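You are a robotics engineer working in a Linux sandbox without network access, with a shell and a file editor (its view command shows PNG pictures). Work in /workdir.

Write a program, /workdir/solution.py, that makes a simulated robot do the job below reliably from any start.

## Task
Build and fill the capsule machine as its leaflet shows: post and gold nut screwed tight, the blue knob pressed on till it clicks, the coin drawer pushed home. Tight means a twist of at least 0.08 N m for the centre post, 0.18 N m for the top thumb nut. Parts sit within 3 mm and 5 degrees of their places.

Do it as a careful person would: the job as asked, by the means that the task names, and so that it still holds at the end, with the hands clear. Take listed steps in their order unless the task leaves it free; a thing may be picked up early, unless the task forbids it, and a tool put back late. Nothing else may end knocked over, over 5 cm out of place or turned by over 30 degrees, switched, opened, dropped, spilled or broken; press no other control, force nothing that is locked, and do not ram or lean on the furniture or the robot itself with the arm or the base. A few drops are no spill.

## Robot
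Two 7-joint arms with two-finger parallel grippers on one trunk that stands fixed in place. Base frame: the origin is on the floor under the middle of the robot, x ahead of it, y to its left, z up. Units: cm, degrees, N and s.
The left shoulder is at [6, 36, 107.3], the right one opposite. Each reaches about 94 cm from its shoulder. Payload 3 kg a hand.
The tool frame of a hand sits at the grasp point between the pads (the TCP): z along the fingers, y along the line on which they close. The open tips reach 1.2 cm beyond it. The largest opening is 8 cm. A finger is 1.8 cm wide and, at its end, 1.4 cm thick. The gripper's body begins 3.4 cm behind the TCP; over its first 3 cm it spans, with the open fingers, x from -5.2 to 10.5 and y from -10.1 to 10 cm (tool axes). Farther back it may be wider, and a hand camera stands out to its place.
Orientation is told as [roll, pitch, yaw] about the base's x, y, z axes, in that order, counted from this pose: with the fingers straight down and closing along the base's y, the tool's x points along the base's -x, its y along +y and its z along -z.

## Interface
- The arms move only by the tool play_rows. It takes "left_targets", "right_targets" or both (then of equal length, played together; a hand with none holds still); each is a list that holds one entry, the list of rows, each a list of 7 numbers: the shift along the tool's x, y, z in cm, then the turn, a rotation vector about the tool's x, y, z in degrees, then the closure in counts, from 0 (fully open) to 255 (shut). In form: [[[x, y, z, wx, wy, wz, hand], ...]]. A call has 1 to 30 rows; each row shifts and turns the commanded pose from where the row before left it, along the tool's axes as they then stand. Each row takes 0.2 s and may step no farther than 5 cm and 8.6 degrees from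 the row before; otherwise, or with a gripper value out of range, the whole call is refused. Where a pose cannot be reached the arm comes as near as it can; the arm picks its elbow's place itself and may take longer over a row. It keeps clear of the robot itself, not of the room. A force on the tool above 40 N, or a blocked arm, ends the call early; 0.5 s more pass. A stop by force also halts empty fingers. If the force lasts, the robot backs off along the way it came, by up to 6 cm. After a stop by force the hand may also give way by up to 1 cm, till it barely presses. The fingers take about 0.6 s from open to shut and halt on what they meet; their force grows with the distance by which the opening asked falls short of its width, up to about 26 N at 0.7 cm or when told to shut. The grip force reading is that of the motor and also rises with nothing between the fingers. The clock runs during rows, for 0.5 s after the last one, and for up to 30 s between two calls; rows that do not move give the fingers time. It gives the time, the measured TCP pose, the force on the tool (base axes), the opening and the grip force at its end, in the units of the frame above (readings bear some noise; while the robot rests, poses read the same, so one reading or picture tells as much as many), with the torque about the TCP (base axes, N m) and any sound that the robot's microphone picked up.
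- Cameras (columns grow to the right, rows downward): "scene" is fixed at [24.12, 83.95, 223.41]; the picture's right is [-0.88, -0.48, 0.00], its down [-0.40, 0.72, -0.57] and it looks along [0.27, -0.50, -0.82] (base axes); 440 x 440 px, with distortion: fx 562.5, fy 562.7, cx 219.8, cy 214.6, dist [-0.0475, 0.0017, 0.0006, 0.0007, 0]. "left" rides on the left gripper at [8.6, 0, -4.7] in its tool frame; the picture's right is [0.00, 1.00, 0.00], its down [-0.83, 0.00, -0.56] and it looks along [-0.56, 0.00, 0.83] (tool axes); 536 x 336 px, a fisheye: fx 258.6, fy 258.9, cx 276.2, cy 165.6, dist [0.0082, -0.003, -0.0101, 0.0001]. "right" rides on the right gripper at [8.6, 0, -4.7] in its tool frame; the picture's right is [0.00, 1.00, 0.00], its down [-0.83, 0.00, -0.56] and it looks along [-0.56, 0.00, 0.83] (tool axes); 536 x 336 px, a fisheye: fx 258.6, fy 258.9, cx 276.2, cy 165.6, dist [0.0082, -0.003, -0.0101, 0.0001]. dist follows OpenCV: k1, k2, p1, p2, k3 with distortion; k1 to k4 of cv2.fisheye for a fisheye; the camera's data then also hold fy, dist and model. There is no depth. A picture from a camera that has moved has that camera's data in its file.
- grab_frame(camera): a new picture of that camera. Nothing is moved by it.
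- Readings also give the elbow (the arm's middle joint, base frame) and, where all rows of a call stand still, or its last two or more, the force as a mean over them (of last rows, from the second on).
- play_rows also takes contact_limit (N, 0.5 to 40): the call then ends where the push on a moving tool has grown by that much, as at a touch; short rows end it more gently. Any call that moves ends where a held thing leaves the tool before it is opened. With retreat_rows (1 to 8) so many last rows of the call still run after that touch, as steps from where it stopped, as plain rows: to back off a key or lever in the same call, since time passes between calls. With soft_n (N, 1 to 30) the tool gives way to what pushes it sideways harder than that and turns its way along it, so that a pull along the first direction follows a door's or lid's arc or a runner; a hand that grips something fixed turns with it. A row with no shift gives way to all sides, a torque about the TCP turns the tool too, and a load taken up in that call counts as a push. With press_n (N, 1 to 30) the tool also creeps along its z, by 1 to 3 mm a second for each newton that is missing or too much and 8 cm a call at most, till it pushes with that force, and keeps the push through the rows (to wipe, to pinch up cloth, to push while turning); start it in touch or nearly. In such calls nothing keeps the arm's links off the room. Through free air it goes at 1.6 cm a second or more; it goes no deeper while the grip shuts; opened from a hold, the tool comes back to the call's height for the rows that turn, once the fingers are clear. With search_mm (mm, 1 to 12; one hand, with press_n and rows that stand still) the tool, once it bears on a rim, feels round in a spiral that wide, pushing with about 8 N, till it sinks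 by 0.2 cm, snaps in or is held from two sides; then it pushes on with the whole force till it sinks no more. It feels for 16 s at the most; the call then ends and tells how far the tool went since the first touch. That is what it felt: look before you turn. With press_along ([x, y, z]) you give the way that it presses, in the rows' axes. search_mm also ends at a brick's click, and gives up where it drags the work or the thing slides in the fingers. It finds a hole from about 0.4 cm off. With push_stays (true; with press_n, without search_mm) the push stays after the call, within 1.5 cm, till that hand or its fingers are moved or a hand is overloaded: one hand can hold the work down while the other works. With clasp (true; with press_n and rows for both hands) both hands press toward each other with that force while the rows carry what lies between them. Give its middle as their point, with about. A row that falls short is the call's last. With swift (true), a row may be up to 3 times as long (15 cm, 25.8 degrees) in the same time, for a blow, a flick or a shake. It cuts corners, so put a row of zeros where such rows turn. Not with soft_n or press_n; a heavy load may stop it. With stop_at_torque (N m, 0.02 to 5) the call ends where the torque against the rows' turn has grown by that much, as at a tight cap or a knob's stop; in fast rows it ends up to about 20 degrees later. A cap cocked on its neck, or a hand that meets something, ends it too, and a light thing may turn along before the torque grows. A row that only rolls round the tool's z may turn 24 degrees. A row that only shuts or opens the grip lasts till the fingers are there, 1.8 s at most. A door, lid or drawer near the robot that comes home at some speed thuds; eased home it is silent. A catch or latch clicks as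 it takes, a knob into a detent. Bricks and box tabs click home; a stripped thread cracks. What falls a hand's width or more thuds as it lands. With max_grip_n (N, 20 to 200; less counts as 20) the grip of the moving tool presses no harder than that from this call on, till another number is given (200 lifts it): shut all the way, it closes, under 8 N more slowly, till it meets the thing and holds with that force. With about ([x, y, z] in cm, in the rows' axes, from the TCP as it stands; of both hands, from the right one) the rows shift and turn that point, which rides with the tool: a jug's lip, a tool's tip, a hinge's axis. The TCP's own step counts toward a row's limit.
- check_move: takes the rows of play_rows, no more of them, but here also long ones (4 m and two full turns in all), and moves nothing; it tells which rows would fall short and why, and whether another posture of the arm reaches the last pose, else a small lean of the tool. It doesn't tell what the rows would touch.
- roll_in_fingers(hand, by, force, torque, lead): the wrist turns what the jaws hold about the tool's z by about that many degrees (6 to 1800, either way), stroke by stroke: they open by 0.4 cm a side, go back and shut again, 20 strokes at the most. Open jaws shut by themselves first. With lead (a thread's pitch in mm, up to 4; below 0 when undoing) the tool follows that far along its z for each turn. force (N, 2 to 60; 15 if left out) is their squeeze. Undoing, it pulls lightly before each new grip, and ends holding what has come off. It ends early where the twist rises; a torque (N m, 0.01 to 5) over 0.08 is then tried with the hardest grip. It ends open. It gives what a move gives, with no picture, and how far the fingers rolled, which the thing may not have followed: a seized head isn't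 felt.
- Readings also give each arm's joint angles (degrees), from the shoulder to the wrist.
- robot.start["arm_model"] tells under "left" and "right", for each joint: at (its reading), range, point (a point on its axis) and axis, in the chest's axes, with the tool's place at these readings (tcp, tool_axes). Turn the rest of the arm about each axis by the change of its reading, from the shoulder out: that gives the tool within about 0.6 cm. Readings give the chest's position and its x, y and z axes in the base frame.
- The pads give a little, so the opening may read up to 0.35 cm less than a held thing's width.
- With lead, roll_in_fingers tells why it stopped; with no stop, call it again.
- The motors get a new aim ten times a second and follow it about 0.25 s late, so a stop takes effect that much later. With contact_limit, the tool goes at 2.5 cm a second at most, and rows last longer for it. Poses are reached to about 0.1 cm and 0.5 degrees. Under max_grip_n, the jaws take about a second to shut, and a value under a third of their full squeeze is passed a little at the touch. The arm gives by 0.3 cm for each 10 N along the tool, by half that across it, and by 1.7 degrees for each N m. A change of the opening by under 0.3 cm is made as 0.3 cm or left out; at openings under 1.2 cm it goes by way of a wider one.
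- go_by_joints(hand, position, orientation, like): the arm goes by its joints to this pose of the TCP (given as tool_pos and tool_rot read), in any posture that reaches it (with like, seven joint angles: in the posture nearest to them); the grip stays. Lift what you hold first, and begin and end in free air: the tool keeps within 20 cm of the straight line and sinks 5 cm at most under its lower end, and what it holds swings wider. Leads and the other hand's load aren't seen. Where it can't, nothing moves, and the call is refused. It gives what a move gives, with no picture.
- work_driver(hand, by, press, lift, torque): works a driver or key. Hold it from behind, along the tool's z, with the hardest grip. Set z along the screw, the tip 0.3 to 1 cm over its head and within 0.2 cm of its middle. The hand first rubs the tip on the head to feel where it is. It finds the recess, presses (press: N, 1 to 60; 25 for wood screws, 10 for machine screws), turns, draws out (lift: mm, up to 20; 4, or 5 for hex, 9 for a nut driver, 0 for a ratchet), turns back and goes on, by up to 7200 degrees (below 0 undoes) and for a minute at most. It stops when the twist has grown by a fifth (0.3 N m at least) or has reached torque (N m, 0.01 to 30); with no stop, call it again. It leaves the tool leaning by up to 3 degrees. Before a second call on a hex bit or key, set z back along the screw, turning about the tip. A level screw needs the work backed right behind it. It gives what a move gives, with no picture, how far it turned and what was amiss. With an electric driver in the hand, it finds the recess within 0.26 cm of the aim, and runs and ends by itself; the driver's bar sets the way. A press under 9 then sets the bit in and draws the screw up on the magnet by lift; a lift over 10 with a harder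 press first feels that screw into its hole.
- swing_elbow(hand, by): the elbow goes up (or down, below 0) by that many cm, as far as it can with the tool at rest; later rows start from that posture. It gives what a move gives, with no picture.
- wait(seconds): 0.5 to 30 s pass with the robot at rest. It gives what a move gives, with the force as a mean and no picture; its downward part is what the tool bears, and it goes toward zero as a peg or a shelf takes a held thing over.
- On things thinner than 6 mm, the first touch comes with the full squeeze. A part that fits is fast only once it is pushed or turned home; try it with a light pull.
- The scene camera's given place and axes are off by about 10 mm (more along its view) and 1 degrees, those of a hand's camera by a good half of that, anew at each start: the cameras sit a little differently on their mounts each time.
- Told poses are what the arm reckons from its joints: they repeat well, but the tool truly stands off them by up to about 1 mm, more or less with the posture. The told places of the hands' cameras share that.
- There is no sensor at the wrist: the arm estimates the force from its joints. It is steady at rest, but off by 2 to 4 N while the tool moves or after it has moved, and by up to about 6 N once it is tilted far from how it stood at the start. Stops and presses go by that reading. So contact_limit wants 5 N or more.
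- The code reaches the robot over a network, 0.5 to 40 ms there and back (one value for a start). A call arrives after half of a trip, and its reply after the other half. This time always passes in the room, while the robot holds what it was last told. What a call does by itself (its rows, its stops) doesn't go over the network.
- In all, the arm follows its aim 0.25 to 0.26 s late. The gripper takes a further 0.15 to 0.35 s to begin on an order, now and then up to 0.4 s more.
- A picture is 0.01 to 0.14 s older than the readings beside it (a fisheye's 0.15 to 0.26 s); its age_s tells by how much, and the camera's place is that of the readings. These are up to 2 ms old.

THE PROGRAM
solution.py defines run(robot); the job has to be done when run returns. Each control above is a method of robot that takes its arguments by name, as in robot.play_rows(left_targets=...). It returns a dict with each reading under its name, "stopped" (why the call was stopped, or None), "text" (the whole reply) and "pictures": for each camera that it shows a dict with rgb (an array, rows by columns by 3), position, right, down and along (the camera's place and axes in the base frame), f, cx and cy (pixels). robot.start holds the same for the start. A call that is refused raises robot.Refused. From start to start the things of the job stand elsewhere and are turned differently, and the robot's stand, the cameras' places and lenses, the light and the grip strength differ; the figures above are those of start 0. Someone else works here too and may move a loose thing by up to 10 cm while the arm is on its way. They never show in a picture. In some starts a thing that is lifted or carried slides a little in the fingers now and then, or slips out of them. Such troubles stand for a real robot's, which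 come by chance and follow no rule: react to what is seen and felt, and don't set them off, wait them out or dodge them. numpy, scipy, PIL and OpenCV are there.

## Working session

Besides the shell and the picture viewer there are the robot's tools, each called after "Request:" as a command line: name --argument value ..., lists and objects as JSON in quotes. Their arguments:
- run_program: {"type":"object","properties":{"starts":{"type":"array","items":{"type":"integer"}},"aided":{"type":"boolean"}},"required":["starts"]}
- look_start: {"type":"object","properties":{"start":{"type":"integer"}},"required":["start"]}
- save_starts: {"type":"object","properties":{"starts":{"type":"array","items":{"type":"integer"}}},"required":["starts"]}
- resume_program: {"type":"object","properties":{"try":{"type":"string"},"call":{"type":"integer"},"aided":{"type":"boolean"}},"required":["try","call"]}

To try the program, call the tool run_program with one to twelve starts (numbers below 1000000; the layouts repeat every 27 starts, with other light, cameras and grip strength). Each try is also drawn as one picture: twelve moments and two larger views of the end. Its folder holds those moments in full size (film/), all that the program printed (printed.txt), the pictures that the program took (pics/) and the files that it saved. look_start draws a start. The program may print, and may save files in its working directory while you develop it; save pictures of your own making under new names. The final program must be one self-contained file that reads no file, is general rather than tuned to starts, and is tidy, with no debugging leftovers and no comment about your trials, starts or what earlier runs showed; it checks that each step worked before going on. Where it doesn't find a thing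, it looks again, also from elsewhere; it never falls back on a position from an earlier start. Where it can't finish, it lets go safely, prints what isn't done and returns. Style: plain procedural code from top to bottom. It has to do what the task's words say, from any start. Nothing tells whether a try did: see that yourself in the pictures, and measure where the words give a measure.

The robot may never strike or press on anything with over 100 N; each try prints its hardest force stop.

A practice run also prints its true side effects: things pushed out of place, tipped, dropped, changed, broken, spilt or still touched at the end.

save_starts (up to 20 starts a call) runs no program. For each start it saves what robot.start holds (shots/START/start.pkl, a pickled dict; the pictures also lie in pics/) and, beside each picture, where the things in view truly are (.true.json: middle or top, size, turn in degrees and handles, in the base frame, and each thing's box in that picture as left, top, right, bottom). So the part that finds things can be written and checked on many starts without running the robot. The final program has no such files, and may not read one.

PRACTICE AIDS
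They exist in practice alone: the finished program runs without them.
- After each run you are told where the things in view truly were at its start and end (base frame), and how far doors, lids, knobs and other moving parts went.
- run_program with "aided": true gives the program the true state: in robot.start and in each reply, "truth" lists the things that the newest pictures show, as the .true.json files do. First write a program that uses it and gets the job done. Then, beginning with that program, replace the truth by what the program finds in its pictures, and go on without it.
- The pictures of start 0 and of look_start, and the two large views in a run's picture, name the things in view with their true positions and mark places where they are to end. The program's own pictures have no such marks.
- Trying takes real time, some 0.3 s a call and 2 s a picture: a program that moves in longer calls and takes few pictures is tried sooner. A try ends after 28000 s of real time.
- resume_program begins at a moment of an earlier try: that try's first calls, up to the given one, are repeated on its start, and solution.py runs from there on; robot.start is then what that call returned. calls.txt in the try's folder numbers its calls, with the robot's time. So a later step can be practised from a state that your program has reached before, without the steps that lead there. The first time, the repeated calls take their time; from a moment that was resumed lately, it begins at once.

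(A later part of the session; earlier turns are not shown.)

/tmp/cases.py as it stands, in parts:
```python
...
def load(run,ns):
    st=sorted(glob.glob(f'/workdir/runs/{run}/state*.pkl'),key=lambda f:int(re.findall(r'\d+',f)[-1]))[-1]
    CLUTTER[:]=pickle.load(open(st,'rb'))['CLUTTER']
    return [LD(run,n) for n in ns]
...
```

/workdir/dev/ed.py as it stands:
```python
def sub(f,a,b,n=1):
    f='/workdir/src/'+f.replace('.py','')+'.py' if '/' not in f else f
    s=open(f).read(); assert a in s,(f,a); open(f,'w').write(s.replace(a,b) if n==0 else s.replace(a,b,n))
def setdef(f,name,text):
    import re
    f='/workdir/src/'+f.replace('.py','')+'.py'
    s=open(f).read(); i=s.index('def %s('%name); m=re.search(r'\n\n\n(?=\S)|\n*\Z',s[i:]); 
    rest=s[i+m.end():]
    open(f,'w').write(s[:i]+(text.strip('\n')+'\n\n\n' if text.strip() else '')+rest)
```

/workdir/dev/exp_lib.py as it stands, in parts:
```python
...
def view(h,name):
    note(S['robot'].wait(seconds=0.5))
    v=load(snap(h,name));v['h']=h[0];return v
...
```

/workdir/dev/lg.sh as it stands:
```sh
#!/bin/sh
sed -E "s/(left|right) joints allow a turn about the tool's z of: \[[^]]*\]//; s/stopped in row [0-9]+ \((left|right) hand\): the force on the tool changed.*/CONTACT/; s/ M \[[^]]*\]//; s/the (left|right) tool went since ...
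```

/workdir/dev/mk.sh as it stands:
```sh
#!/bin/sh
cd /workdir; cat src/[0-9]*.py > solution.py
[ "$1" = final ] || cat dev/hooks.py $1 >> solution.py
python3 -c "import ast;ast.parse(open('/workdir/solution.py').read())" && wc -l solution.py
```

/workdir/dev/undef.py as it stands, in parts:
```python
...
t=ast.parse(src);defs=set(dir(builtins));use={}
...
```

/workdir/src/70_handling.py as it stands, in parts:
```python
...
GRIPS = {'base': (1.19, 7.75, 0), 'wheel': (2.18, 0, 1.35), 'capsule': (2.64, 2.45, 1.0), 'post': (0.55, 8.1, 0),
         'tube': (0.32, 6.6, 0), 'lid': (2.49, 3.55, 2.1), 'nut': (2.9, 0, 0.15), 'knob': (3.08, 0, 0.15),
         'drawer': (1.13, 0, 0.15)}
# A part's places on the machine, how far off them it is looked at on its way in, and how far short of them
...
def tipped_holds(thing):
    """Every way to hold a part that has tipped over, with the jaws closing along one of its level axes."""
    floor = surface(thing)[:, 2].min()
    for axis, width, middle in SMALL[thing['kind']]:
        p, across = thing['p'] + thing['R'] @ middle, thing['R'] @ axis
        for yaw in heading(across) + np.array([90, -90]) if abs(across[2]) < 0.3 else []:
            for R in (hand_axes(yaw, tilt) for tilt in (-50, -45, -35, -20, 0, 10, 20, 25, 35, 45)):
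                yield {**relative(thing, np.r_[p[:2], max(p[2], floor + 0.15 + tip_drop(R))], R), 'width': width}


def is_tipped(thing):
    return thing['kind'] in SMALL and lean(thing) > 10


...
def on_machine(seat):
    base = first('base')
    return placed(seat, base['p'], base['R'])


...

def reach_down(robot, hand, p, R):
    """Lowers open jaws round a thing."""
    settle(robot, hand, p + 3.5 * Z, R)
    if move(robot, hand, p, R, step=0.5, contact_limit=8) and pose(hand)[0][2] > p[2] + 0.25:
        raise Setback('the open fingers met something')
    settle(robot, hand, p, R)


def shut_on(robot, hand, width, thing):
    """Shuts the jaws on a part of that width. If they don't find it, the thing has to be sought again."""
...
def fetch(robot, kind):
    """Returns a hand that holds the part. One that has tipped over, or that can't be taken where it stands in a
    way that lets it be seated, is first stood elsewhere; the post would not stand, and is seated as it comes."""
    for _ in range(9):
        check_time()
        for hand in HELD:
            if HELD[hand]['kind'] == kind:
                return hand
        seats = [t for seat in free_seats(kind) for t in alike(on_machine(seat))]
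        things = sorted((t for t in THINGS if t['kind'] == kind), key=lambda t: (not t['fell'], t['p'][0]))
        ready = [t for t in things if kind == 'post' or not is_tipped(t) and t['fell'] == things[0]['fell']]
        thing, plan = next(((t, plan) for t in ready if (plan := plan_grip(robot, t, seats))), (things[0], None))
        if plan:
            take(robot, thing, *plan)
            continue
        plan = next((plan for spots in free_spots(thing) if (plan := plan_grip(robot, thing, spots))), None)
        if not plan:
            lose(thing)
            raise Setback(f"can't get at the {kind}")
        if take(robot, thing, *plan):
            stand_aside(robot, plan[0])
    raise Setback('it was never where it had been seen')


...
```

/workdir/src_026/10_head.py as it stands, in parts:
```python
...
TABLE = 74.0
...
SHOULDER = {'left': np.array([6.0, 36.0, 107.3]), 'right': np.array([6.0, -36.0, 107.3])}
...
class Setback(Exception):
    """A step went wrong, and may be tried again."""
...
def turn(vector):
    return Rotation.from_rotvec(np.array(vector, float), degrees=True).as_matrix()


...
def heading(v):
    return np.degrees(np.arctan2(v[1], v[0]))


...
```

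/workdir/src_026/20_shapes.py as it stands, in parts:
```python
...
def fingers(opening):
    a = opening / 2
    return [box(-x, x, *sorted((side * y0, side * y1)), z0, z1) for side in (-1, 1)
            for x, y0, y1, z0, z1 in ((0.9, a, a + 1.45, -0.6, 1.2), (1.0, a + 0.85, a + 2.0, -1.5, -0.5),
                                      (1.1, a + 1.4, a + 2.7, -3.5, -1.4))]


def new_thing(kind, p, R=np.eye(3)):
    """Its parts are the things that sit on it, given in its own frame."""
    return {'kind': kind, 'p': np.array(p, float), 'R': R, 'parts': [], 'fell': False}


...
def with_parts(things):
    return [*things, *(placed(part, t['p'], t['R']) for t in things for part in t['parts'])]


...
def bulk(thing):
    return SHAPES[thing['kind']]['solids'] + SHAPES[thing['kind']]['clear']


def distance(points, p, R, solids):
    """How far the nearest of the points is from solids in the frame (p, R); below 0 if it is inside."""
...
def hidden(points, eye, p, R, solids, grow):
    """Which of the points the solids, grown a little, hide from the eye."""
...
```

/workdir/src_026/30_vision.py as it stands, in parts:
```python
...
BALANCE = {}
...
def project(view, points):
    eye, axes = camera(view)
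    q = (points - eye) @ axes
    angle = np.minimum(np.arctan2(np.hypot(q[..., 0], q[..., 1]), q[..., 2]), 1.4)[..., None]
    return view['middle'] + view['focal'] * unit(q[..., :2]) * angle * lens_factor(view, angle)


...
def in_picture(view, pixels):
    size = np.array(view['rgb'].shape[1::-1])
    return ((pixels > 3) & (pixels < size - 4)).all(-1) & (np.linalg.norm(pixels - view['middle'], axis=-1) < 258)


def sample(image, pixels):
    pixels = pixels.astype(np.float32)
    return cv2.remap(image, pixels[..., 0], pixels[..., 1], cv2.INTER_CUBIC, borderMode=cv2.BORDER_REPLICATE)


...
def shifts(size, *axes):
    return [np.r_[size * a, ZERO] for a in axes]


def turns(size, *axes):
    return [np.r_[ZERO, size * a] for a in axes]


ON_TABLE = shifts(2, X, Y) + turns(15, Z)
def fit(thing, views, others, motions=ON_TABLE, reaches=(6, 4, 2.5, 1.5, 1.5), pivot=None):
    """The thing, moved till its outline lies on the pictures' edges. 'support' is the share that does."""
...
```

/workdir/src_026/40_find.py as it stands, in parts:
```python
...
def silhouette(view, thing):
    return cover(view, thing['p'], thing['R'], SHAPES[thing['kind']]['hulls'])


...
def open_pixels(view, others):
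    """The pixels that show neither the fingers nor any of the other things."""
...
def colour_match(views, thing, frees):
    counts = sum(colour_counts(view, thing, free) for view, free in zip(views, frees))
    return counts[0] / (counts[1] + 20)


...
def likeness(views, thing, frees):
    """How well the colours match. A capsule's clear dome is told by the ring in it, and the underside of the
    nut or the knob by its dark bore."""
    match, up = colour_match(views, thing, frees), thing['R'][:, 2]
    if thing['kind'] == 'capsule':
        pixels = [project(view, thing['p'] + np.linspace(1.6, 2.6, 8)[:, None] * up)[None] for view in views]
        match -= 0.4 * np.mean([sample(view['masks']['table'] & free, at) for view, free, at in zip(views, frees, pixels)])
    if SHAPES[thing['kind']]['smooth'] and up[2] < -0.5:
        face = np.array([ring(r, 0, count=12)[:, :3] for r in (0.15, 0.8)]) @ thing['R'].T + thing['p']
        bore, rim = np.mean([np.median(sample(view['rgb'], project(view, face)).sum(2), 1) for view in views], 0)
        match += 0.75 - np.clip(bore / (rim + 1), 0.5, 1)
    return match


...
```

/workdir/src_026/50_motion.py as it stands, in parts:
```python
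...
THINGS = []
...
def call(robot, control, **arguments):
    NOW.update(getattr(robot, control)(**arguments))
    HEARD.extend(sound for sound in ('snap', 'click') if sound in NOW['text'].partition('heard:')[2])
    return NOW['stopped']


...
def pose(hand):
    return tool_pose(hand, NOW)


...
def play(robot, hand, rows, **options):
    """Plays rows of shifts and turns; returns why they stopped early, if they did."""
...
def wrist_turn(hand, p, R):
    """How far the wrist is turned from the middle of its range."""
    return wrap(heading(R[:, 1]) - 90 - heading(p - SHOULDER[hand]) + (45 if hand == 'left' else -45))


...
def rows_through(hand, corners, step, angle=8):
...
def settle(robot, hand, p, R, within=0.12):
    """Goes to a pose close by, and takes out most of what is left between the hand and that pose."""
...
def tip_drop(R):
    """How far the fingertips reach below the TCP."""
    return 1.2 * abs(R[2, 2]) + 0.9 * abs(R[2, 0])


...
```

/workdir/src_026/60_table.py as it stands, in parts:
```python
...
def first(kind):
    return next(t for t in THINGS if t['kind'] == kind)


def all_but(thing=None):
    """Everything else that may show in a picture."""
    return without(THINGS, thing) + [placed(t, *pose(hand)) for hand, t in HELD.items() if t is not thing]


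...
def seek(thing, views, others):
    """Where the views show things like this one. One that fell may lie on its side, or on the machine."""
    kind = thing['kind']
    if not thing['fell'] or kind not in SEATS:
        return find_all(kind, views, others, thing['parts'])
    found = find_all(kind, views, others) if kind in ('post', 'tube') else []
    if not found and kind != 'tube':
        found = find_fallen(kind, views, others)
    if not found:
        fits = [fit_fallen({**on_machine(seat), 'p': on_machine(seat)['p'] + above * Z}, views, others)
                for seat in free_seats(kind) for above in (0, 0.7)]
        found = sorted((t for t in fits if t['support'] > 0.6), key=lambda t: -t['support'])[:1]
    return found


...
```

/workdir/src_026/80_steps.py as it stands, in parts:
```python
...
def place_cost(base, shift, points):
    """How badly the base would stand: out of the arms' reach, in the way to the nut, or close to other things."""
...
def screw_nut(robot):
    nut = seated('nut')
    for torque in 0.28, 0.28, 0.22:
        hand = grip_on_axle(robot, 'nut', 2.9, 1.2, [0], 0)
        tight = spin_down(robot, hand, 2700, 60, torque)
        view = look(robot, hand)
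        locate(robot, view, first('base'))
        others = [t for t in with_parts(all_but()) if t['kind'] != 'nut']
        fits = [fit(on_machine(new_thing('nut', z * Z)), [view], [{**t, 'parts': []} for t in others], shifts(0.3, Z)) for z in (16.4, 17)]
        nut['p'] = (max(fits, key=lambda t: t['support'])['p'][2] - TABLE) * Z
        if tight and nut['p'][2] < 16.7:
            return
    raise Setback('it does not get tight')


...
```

```bash
cd /workdir && ls -d */ | head -30; ls tries 2>/dev/null | tail -12; cat dev/s.sh dev/l.sh dev/ed.py dev/undef.py
```

```text
dev/
pics/
runs/
shots/
src/
src_022/
src_023/
src_024/
src_026/
start0/
#!/bin/sh
# s.sh run from-time to-time lines width
awk -v a=$2 -v b=$3 '$1>=a && $1<=b' /workdir/runs/$1/log.txt | grep -vE "look [0-9]+ (left|right) \[[^]]*\]$|== (look_around|recover)|stock cpu" | sed 's/np.float64//g; s/array//g; s/  */ /g; s/right hand out of reach, approached as far as the arm can/OOR/; s/left hand out of reach, approached as far as the arm can/OOR/' | cut -c1-${5:-170} | head -${4:-30}
#!/bin/sh
# l.sh run from-pattern lines width
/workdir/dev/lg.sh /workdir/runs/$1/log.txt ${4:-170} | grep -vE "look [0-9]+ (left|right) \[[^]]*\]$|== (look_around|recover)" | sed -n "/$2/,\$p" | head -${3:-40}
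def sub(f,a,b,n=1):
    f='/workdir/src/'+f.replace('.py','')+'.py' if '/' not in f else f
    s=open(f).read(); assert a in s,(f,a); open(f,'w').write(s.replace(a,b) if n==0 else s.replace(a,b,n))
def setdef(f,name,text):
    import re
    f='/workdir/src/'+f.replace('.py','')+'.py'
    s=open(f).read(); i=s.index('def %s('%name); m=re.search(r'\n\n\n(?=\S)|\n*\Z',s[i:]); 
    rest=s[i+m.end():]
    open(f,'w').write(s[:i]+(text.strip('\n')+'\n\n\n' if text.strip() else '')+rest)
import ast,builtins,sys,glob
src=''.join(open(f).read() for f in sorted(glob.glob('/workdir/src/[0-9]*.py')))
t=ast.parse(src);defs=set(dir(builtins));use={}
for n in ast.walk(t):
    if isinstance(n,ast.FunctionDef|ast.ClassDef): defs.add(n.name)
    elif isinstance(n,ast.arg): defs.add(n.arg)
    elif isinstance(n,ast.ExceptHandler) and n.name: defs.add(n.name)
    elif isinstance(n,ast.alias): defs.add(n.asname or n.name)
    elif isinstance(n,ast.Name):
        if isinstance(n.ctx,ast.Store): defs.add(n.id)
        else: use[n.id]=1
print('undefined',[u for u in use if u not in defs])
print('unused',[n.name for n in t.body if isinstance(n,ast.FunctionDef) and n.name not in use and n.name!='run'])
names=[n.name for n in t.body if isinstance(n,ast.FunctionDef)];print('dup',{n for n in names if names.count(n)>1})
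print('long',[i+1 for i,l in enumerate(src.split('\n')) if len(l)>125])
```

```bash
cd /workdir && ls runs | tail -14 | tr '\n' ' '; grep -n "force" runs/026_13/log.txt | grep -iv "'force'" | cut -c1-260 | head; grep -n -A14 "== push_drawer" runs/026_13/log.txt | cut -c1-260 | head -30
```

```text
024_start5 024_start6 024_start8 025_start1 026_start10 026_start11 026_start12 026_start13 026_start29 026_start33 026_start4 026_start40 026_start7 026_start9 grep: runs/026_13/log.txt: No such file or directory
grep: runs/026_13/log.txt: No such file or directory
```

```bash
cd /workdir && grep -n -A22 "== push_drawer" runs/026_start13/log.txt | sed 's/  */ /g' | cut -c1-300 | head -34; cat runs/026_start13/printed.txt | tail -5
```

```text
322:1066.5 #501 == push_drawer
323-1066.5 #502 plan drawer [65.82 25.46 74. ] left yaw -6 tilt 10 room 2.0 cpu 0.7
324-1072.5 #506 look 102 left [62.89 25.75 82.52]
325-1072.5 #506 refit drawer sup 0.74 seen 105 match 0.96 moved [ 0.26 -0.05 0. ] err [0.28 0.11 0.02] dyaw 1
326-1073.5 #508 play left {'contact_limit': 8} [63.06, 25.69, 75.4] F [-0.6, 1.1, 2.4] M [-0.16, 0.07, -0.14] w 3.13 stopped in row 8 (left hand): the force on the tool passed its limit at 40 N (the readings are from after the 
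327-1078.3 #511 look 103 left [63.06 25.69 75.46] held err [ 0.28 0.12 -0.08] dyaw -0
328-1078.3 #511 held w 1.15 seems [ 0.01 0. -0.03] sup 0.67/12 err [ 0.28 0.12 -0.08] dyaw -0
329-1083.7 #515 look 104 left [58.17 -7.52 82.87] held err [0.3 0.06 0.03] dyaw 0
330-1083.7 #515 refit base sup 0.78 seen 83 match 0.87 moved [0.16 0.01 0. ] err [ 0.39 0.19 -0.02] dyaw 0
331-1084.6 #516 over seat [-10.42 -3.29 0.36] yaw -5
332-1084.6 #517 play left {'contact_limit': 8} [58.34, -7.39, 76.09] F [-0.8, 0.4, 1.4] M [-0.12, -0.13, -0.08] w 1.15
333-1089.0 #519 look 105 left [58.34 -7.38 76.12] held err [ 0.26 0.05 -0.02] dyaw 0
334-1089.8 #521 play left {'contact_limit': 9} [60.35, -7.66, 75.89] F [-2.0, -2.3, 0.6] M [-0.21, -0.07, -0.17] w 1.15
335-1093.0 #523 look 106 left [60.36 -7.65 75.94] held err [ 0.28 -0.01 0. ] dyaw 0
336-1093.0 #523 machine sup 1.00/10
337-1093.0 #524 play left {'contact_limit': 7} [64.01, -7.88, 75.88] F [-1.1, -1.5, 0.5] M [-0.13, -0.09, -0.07] w 1.15 stopped in row 14 (left hand): the force on the tool changed by as much as was asked; the commanded pose now l
338-1096.6 #525 play left {'contact_limit': 10} [64.13, -7.89, 75.85] F [-3.5, -2.4, -0.7] M [0.0, -0.08, -0.03] w 1.15
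339-1100.5 #529 look 107 left [64.23 -7.87 80.84]
340-1100.5 #529 seated drawer err [ 0.08 0.1 -0.02] dyaw 0 | base err [ 0.09 0.19 -0.02] dyaw 0
341-1100.5 #529 == withdraw
342-1105.7 #531 END
The machine is built and filled.
```

```bash
cd /workdir && grep -l "passed its limit" runs/02[2346]*/log.txt | tr '\n' ' '; echo; grep -h "passed its limit" runs/02[236]*/log.txt | sed 's/  */ /g' | cut -c1-150 | head -20; ls runs/026_start13 | grep -v "pkl" ; grep -h "passed its limit" -r runs/026_start13/calls.txt | cut -c1-400
```

```text
runs/023_start0/log.txt runs/023_start12/log.txt runs/023_start33/log.txt runs/026_start13/log.txt runs/026_start4/log.txt 
 871.1 #399 play left {'press_n': 22} [66.84, -12.36, 79.46] F [-1.1, 1.7, 2.3] M [-0.04, -0.11, -0.02] w 3.13 heard: snap stopped in row 4 (left hand
 850.5 #378 play left {'press_n': 30} [63.07, -7.25, 79.51] F [0.8, -1.7, 3.3] M [0.22, 0.23, 0.43] w 3.04 stopped in row 3 (left hand): the force on 
 912.3 #410 play right {} [73.96, -7.79, 93.01] F [-1.6, -1.2, -10.5] M [0.09, -0.27, 0.09] w 3.04 stopped in row 18 (right hand): the force on the to
 917.8 #413 play right {} [73.96, -8.26, 93.0] F [0.0, -0.2, -6.7] M [0.01, -0.34, -0.03] w 3.04 stopped in row 9 (right hand): the force on the tool 
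 921.3 #416 play right {} [74.13, -8.14, 93.55] F [-2.2, 0.4, 1.4] M [-0.08, -0.3, -0.16] w 3.04 stopped in row 9 (right hand): the force on the tool 
 924.7 #419 play right {} [72.77, -7.97, 89.58] F [-1.6, 0.2, 2.8] M [0.03, -0.19, -0.05] w 3.04 stopped in row 9 (right hand): the force on the tool 
 927.2 #421 play right {} [72.84, -25.82, 84.27] F [0.7, 0.8, 2.5] M [-0.1, -0.24, 0.15] w 3.04 stopped in row 28 (right hand): the force on the tool 
 996.0 #447 play left {} [58.93, 13.57, 81.28] F [-1.9, -0.3, 4.6] M [0.07, 0.04, 0.01] w 1.13 stopped in row 12 (left hand): the force on the tool pa
1073.5 #508 play left {'contact_limit': 8} [63.06, 25.69, 75.4] F [-0.6, 1.1, 2.4] M [-0.16, 0.07, -0.14] w 3.13 stopped in row 8 (left hand): the for
 323.6 #176 play right {} [80.33, -9.19, 82.7] F [1.1, -0.1, 0.7] M [0.05, 0.26, 0.01] w 0.82 stopped in row 1 (right hand): the force on the tool pas
calls.txt
film
film.png
log.txt
pics
printed.txt
solution.py
```

```bash
cd /workdir && cat > /tmp/e1.py <<'EOF'
exec(open('/workdir/dev/ed.py').read())
sub('70_handling', """'nut': (2.9, 0, 0.15), 'knob': (3.08, 0, 0.15),
         'drawer': (1.13, 0, 0.15)}""", """'nut': (2.9, 0, 0.22), 'knob': (3.08, 0, 0.22),
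         'drawer': (1.13, 0, 0.22)}""")
sub('70_handling', "max(p[2], floor + 0.15 + tip_drop(R))", "max(p[2], floor + 0.2 + tip_drop(R))")
setdef('70_handling', 'reach_down', '''
def reach_down(robot, hand, p, R):
    """Lowers open jaws round a thing, the last bit slowly."""
    settle(robot, hand, p + 3.5 * Z, R)
    rows = rows_through(hand, [(p + above * Z, R) for above in (0.5, 0.3, 0.15, 0)], 0.5)
    if play(robot, hand, rows, contact_limit=8) and pose(hand)[0][2] > p[2] + 0.25:
        raise Setback('the open fingers met something')
    settle(robot, hand, p, R)
''')
sub('70_handling', """        things = sorted((t for t in THINGS if t['kind'] == kind), key=lambda t: (not t['fell'], t['p'][0]))
        ready = [t for t in things if kind == 'post' or not is_tipped(t) and t['fell'] == things[0]['fell']]
""", """        things = sorted((t for t in THINGS if t['kind'] == kind), key=lambda t: (is_tipped(t), t['p'][0]))
        things = [t for t in things if t['p'][2] > TABLE + 3.8] or things
        ready = [t for t in things if kind == 'post' or not is_tipped(t)]
""")
sub('70_handling', '''    """Returns a hand that holds the part. One that has tipped over, or that can't be taken where it stands in a
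    way that lets it be seated, is first stood elsewhere; the post would not stand, and is seated as it comes."""''',
'''    """Returns a hand that holds the part; of several, one that has fallen on to the machine comes first.

    A part that has tipped over, or that can't be taken where it stands in a way that lets it be seated, is
    first stood elsewhere. The post would not stand, and is seated as it comes."""''')
sub('60_table', """        found = sorted((t for t in fits if t['support'] > 0.6), key=lambda t: -t['support'])[:1]
""", """        frees = [open_pixels(view, []) for view in views]
        fits = [t for t in fits if t['support'] > 0.6 and (kind in ('post', 'tube') or colour_match(views, t, frees) > 0.3)]
        found = sorted(fits, key=lambda t: -t['support'])[:1]
""")
EOF
python3 /tmp/e1.py; python3 dev/undef.py; dev/mk.sh final; awk 'length>120 {print FILENAME": "FNR": "length}' src/*.py | wc -l;  awk 'length>120 {print FILENAME":"FNR": "$0}' src/*.py
```

```text
undefined []
unused []
dup set()
long [320, 469, 1271, 1414, 1475, 1551]
1674 solution.py
15
src/30_vision.py:18:         BALANCE[hand] = np.float32([101, 119, 138]) / np.median(lit[order[len(lit) * 80 // 100:len(lit) * 95 // 100]], 0)
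src/30_vision.py:85:     seen = in_picture(view, project(view, points)) & ~hidden(points, eye, view['p'], view['R'], fingers(view['opening']), 0.15)
src/40_find.py:50:     return np.median(np.concatenate([view['strength'][silhouette(view, thing) & open_pixels(view, others) > 0] for view in views]))
src/40_find.py:136:     thing = fit(thing, views, others, ON_TABLE + (shifts(0.5, Z) + turns(6, X, Y)) * int(askew), reaches, points.mean(0))
src/40_find.py:156:         match -= 0.4 * np.mean([sample(view['masks']['table'] & free, at) for view, free, at in zip(views, frees, pixels)])
src/40_find.py:238:     """Notes the table's free top, and walls in whatever else stands on it: its height is unknown, so it counts as tall."""
src/50_motion.py:61:     yaw = wrist_turn(hand, p1, R1) - wrist_turn(hand, p0, R0) + heading(p1 - SHOULDER[hand]) - heading(p0 - SHOULDER[hand])
src/50_motion.py:118:         gap = min(gap, distance(points[np.linalg.norm(points - load['p'], axis=1) < 18], load['p'], load['R'], bulk(load)))
src/60_table.py:40:         fits = [t for t in fits if t['support'] > 0.6 and (kind in ('post', 'tube') or colour_match(views, t, frees) > 0.3)]
src/70_handling.py:228:     fits = [fit({**thing, 'p': thing['p'] - drop * Z}, [view], all_but(held), shifts(0.1, Z) + shifts(0.02, X, Y), (2.5, 1.5, 1.5))
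src/80_steps.py:10:     right, left, far = (np.linalg.norm((q - SHOULDER[hand])[:2]) for q, hand in ((p, 'right'), (p, 'left'), (nut, 'left')))
src/80_steps.py:22:         shift = min((r * turn(a * Z) @ X for r in range(8) for a in range(0, 360, 15)), key=lambda s: place_cost(base, s, points))
src/80_steps.py:83:                     options.append((cost + 0.002 * abs(wrist_turn(hand, *start) - wrist_turn(hand, *pose(hand))), hand, poses))
src/80_steps.py:102:         stopped = call(robot, 'roll_in_fingers', hand=hand, by=min(most - rolled, 1800), force=force, torque=torque, lead=1)
src/80_steps.py:159:         fits = [fit(on_machine(new_thing('nut', z * Z)), [view], [{**t, 'parts': []} for t in others], shifts(0.3, Z)) for z in (16.4, 17)]
```

```bash
cd /workdir && cat > /tmp/e2.py <<'EOF'
exec(open('/workdir/dev/ed.py').read())
sub('30_vision', """        BALANCE[hand] = np.float32([101, 119, 138]) / np.median(lit[order[len(lit) * 80 // 100:len(lit) * 95 // 100]], 0)
""", """        bluest = lit[order[len(lit) * 80 // 100:len(lit) * 95 // 100]]
        BALANCE[hand] = np.float32([101, 119, 138]) / np.median(bluest, 0)
""")
sub('30_vision', """    seen = in_picture(view, project(view, points)) & ~hidden(points, eye, view['p'], view['R'], fingers(view['opening']), 0.15)
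""", """    seen = in_picture(view, project(view, points))
    seen &= ~hidden(points, eye, view['p'], view['R'], fingers(view['opening']), 0.15)
""")
sub('40_find', """    return np.median(np.concatenate([view['strength'][silhouette(view, thing) & open_pixels(view, others) > 0] for view in views]))
""", """    shown = [view['strength'][silhouette(view, thing) & open_pixels(view, others) > 0] for view in views]
    return np.median(np.concatenate(shown))
""")
sub('40_find', """    thing = fit(thing, views, others, ON_TABLE + (shifts(0.5, Z) + turns(6, X, Y)) * int(askew), reaches, points.mean(0))
""", """    motions = ON_TABLE + shifts(0.5, Z) + turns(6, X, Y) if askew else ON_TABLE
    thing = fit(thing, views, others, motions, reaches, points.mean(0))
""")
sub('40_find', """        pixels = [project(view, thing['p'] + np.linspace(1.6, 2.6, 8)[:, None] * up)[None] for view in views]
        match -= 0.4 * np.mean([sample(view['masks']['table'] & free, at) for view, free, at in zip(views, frees, pixels)])
""", """        dome = thing['p'] + np.linspace(1.6, 2.6, 8)[None, :, None] * up
        bare = [sample(view['masks']['table'] & free, project(view, dome)) for view, free in zip(views, frees)]
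        match -= 0.4 * np.mean(bare)
""")
sub('40_find', '''    """Notes the table's free top, and walls in whatever else stands on it: its height is unknown, so it counts as tall."""''',
'''    """Notes the table's free top, and walls in whatever else stands on it; being unknown, that counts as tall."""''')
sub('50_motion', """    yaw = wrist_turn(hand, p1, R1) - wrist_turn(hand, p0, R0) + heading(p1 - SHOULDER[hand]) - heading(p0 - SHOULDER[hand])
""", """    swing = heading(p1 - SHOULDER[hand]) - heading(p0 - SHOULDER[hand])
    yaw = swing + wrist_turn(hand, p1, R1) - wrist_turn(hand, p0, R0)
""")
sub('50_motion', """        gap = min(gap, distance(points[np.linalg.norm(points - load['p'], axis=1) < 18], load['p'], load['R'], bulk(load)))
""", """        near = points[np.linalg.norm(points - load['p'], axis=1) < 18]
        gap = min(gap, distance(near, load['p'], load['R'], bulk(load)))
""")
sub('60_table', """        frees = [open_pixels(view, []) for view in views]
        fits = [t for t in fits if t['support'] > 0.6 and (kind in ('post', 'tube') or colour_match(views, t, frees) > 0.3)]
        found = sorted(fits, key=lambda t: -t['support'])[:1]
""", """        if kind not in ('post', 'tube'):
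            fits = [t for t in fits if colour_match(views, t, [open_pixels(view, []) for view in views]) > 0.3]
        found = sorted((t for t in fits if t['support'] > 0.6), key=lambda t: -t['support'])[:1]
""")
sub('70_handling', """    fits = [fit({**thing, 'p': thing['p'] - drop * Z}, [view], all_but(held), shifts(0.1, Z) + shifts(0.02, X, Y), (2.5, 1.5, 1.5))
""", """    motions = shifts(0.1, Z) + shifts(0.02, X, Y)
    fits = [fit({**thing, 'p': thing['p'] - drop * Z}, [view], all_but(held), motions, (2.5, 1.5, 1.5))
""")
sub('80_steps', """    right, left, far = (np.linalg.norm((q - SHOULDER[hand])[:2]) for q, hand in ((p, 'right'), (p, 'left'), (nut, 'left')))
""", """    right, left, far = (np.hypot(*(q - SHOULDER[hand])[:2]) for q, hand in ((p, 'right'), (p, 'left'), (nut, 'left')))
""")
sub('80_steps', """        shift = min((r * turn(a * Z) @ X for r in range(8) for a in range(0, 360, 15)), key=lambda s: place_cost(base, s, points))
""", """        choices = [r * turn(a * Z) @ X for r in range(8) for a in range(0, 360, 15)]
        shift = min(choices, key=lambda s: place_cost(base, s, points))
""")
sub('80_steps', """                    options.append((cost + 0.002 * abs(wrist_turn(hand, *start) - wrist_turn(hand, *pose(hand))), hand, poses))
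""", """                    cost += 0.002 * abs(wrist_turn(hand, *start) - wrist_turn(hand, *pose(hand)))
                    options.append((cost, hand, poses))
""")
sub('80_steps', """        stopped = call(robot, 'roll_in_fingers', hand=hand, by=min(most - rolled, 1800), force=force, torque=torque, lead=1)
""", """        by = min(most - rolled, 1800)
        stopped = call(robot, 'roll_in_fingers', hand=hand, by=by, force=force, torque=torque, lead=1)
""")
sub('80_steps', """        others = [t for t in with_parts(all_but()) if t['kind'] != 'nut']
        fits = [fit(on_machine(new_thing('nut', z * Z)), [view], [{**t, 'parts': []} for t in others], shifts(0.3, Z)) for z in (16.4, 17)]
""", """        others = [{**t, 'parts': []} for t in with_parts(all_but()) if t['kind'] != 'nut']
        fits = [fit(on_machine(new_thing('nut', z * Z)), [view], others, shifts(0.3, Z)) for z in (16.4, 17)]
""")
EOF
python3 /tmp/e2.py; python3 dev/undef.py; awk 'length>120 {print FILENAME":"FNR": "$0}' src/*.py; dev/mk.sh; cp -r src src_027; nproc
```

```text
undefined []
unused []
dup set()
long []
1795 solution.py
2
```

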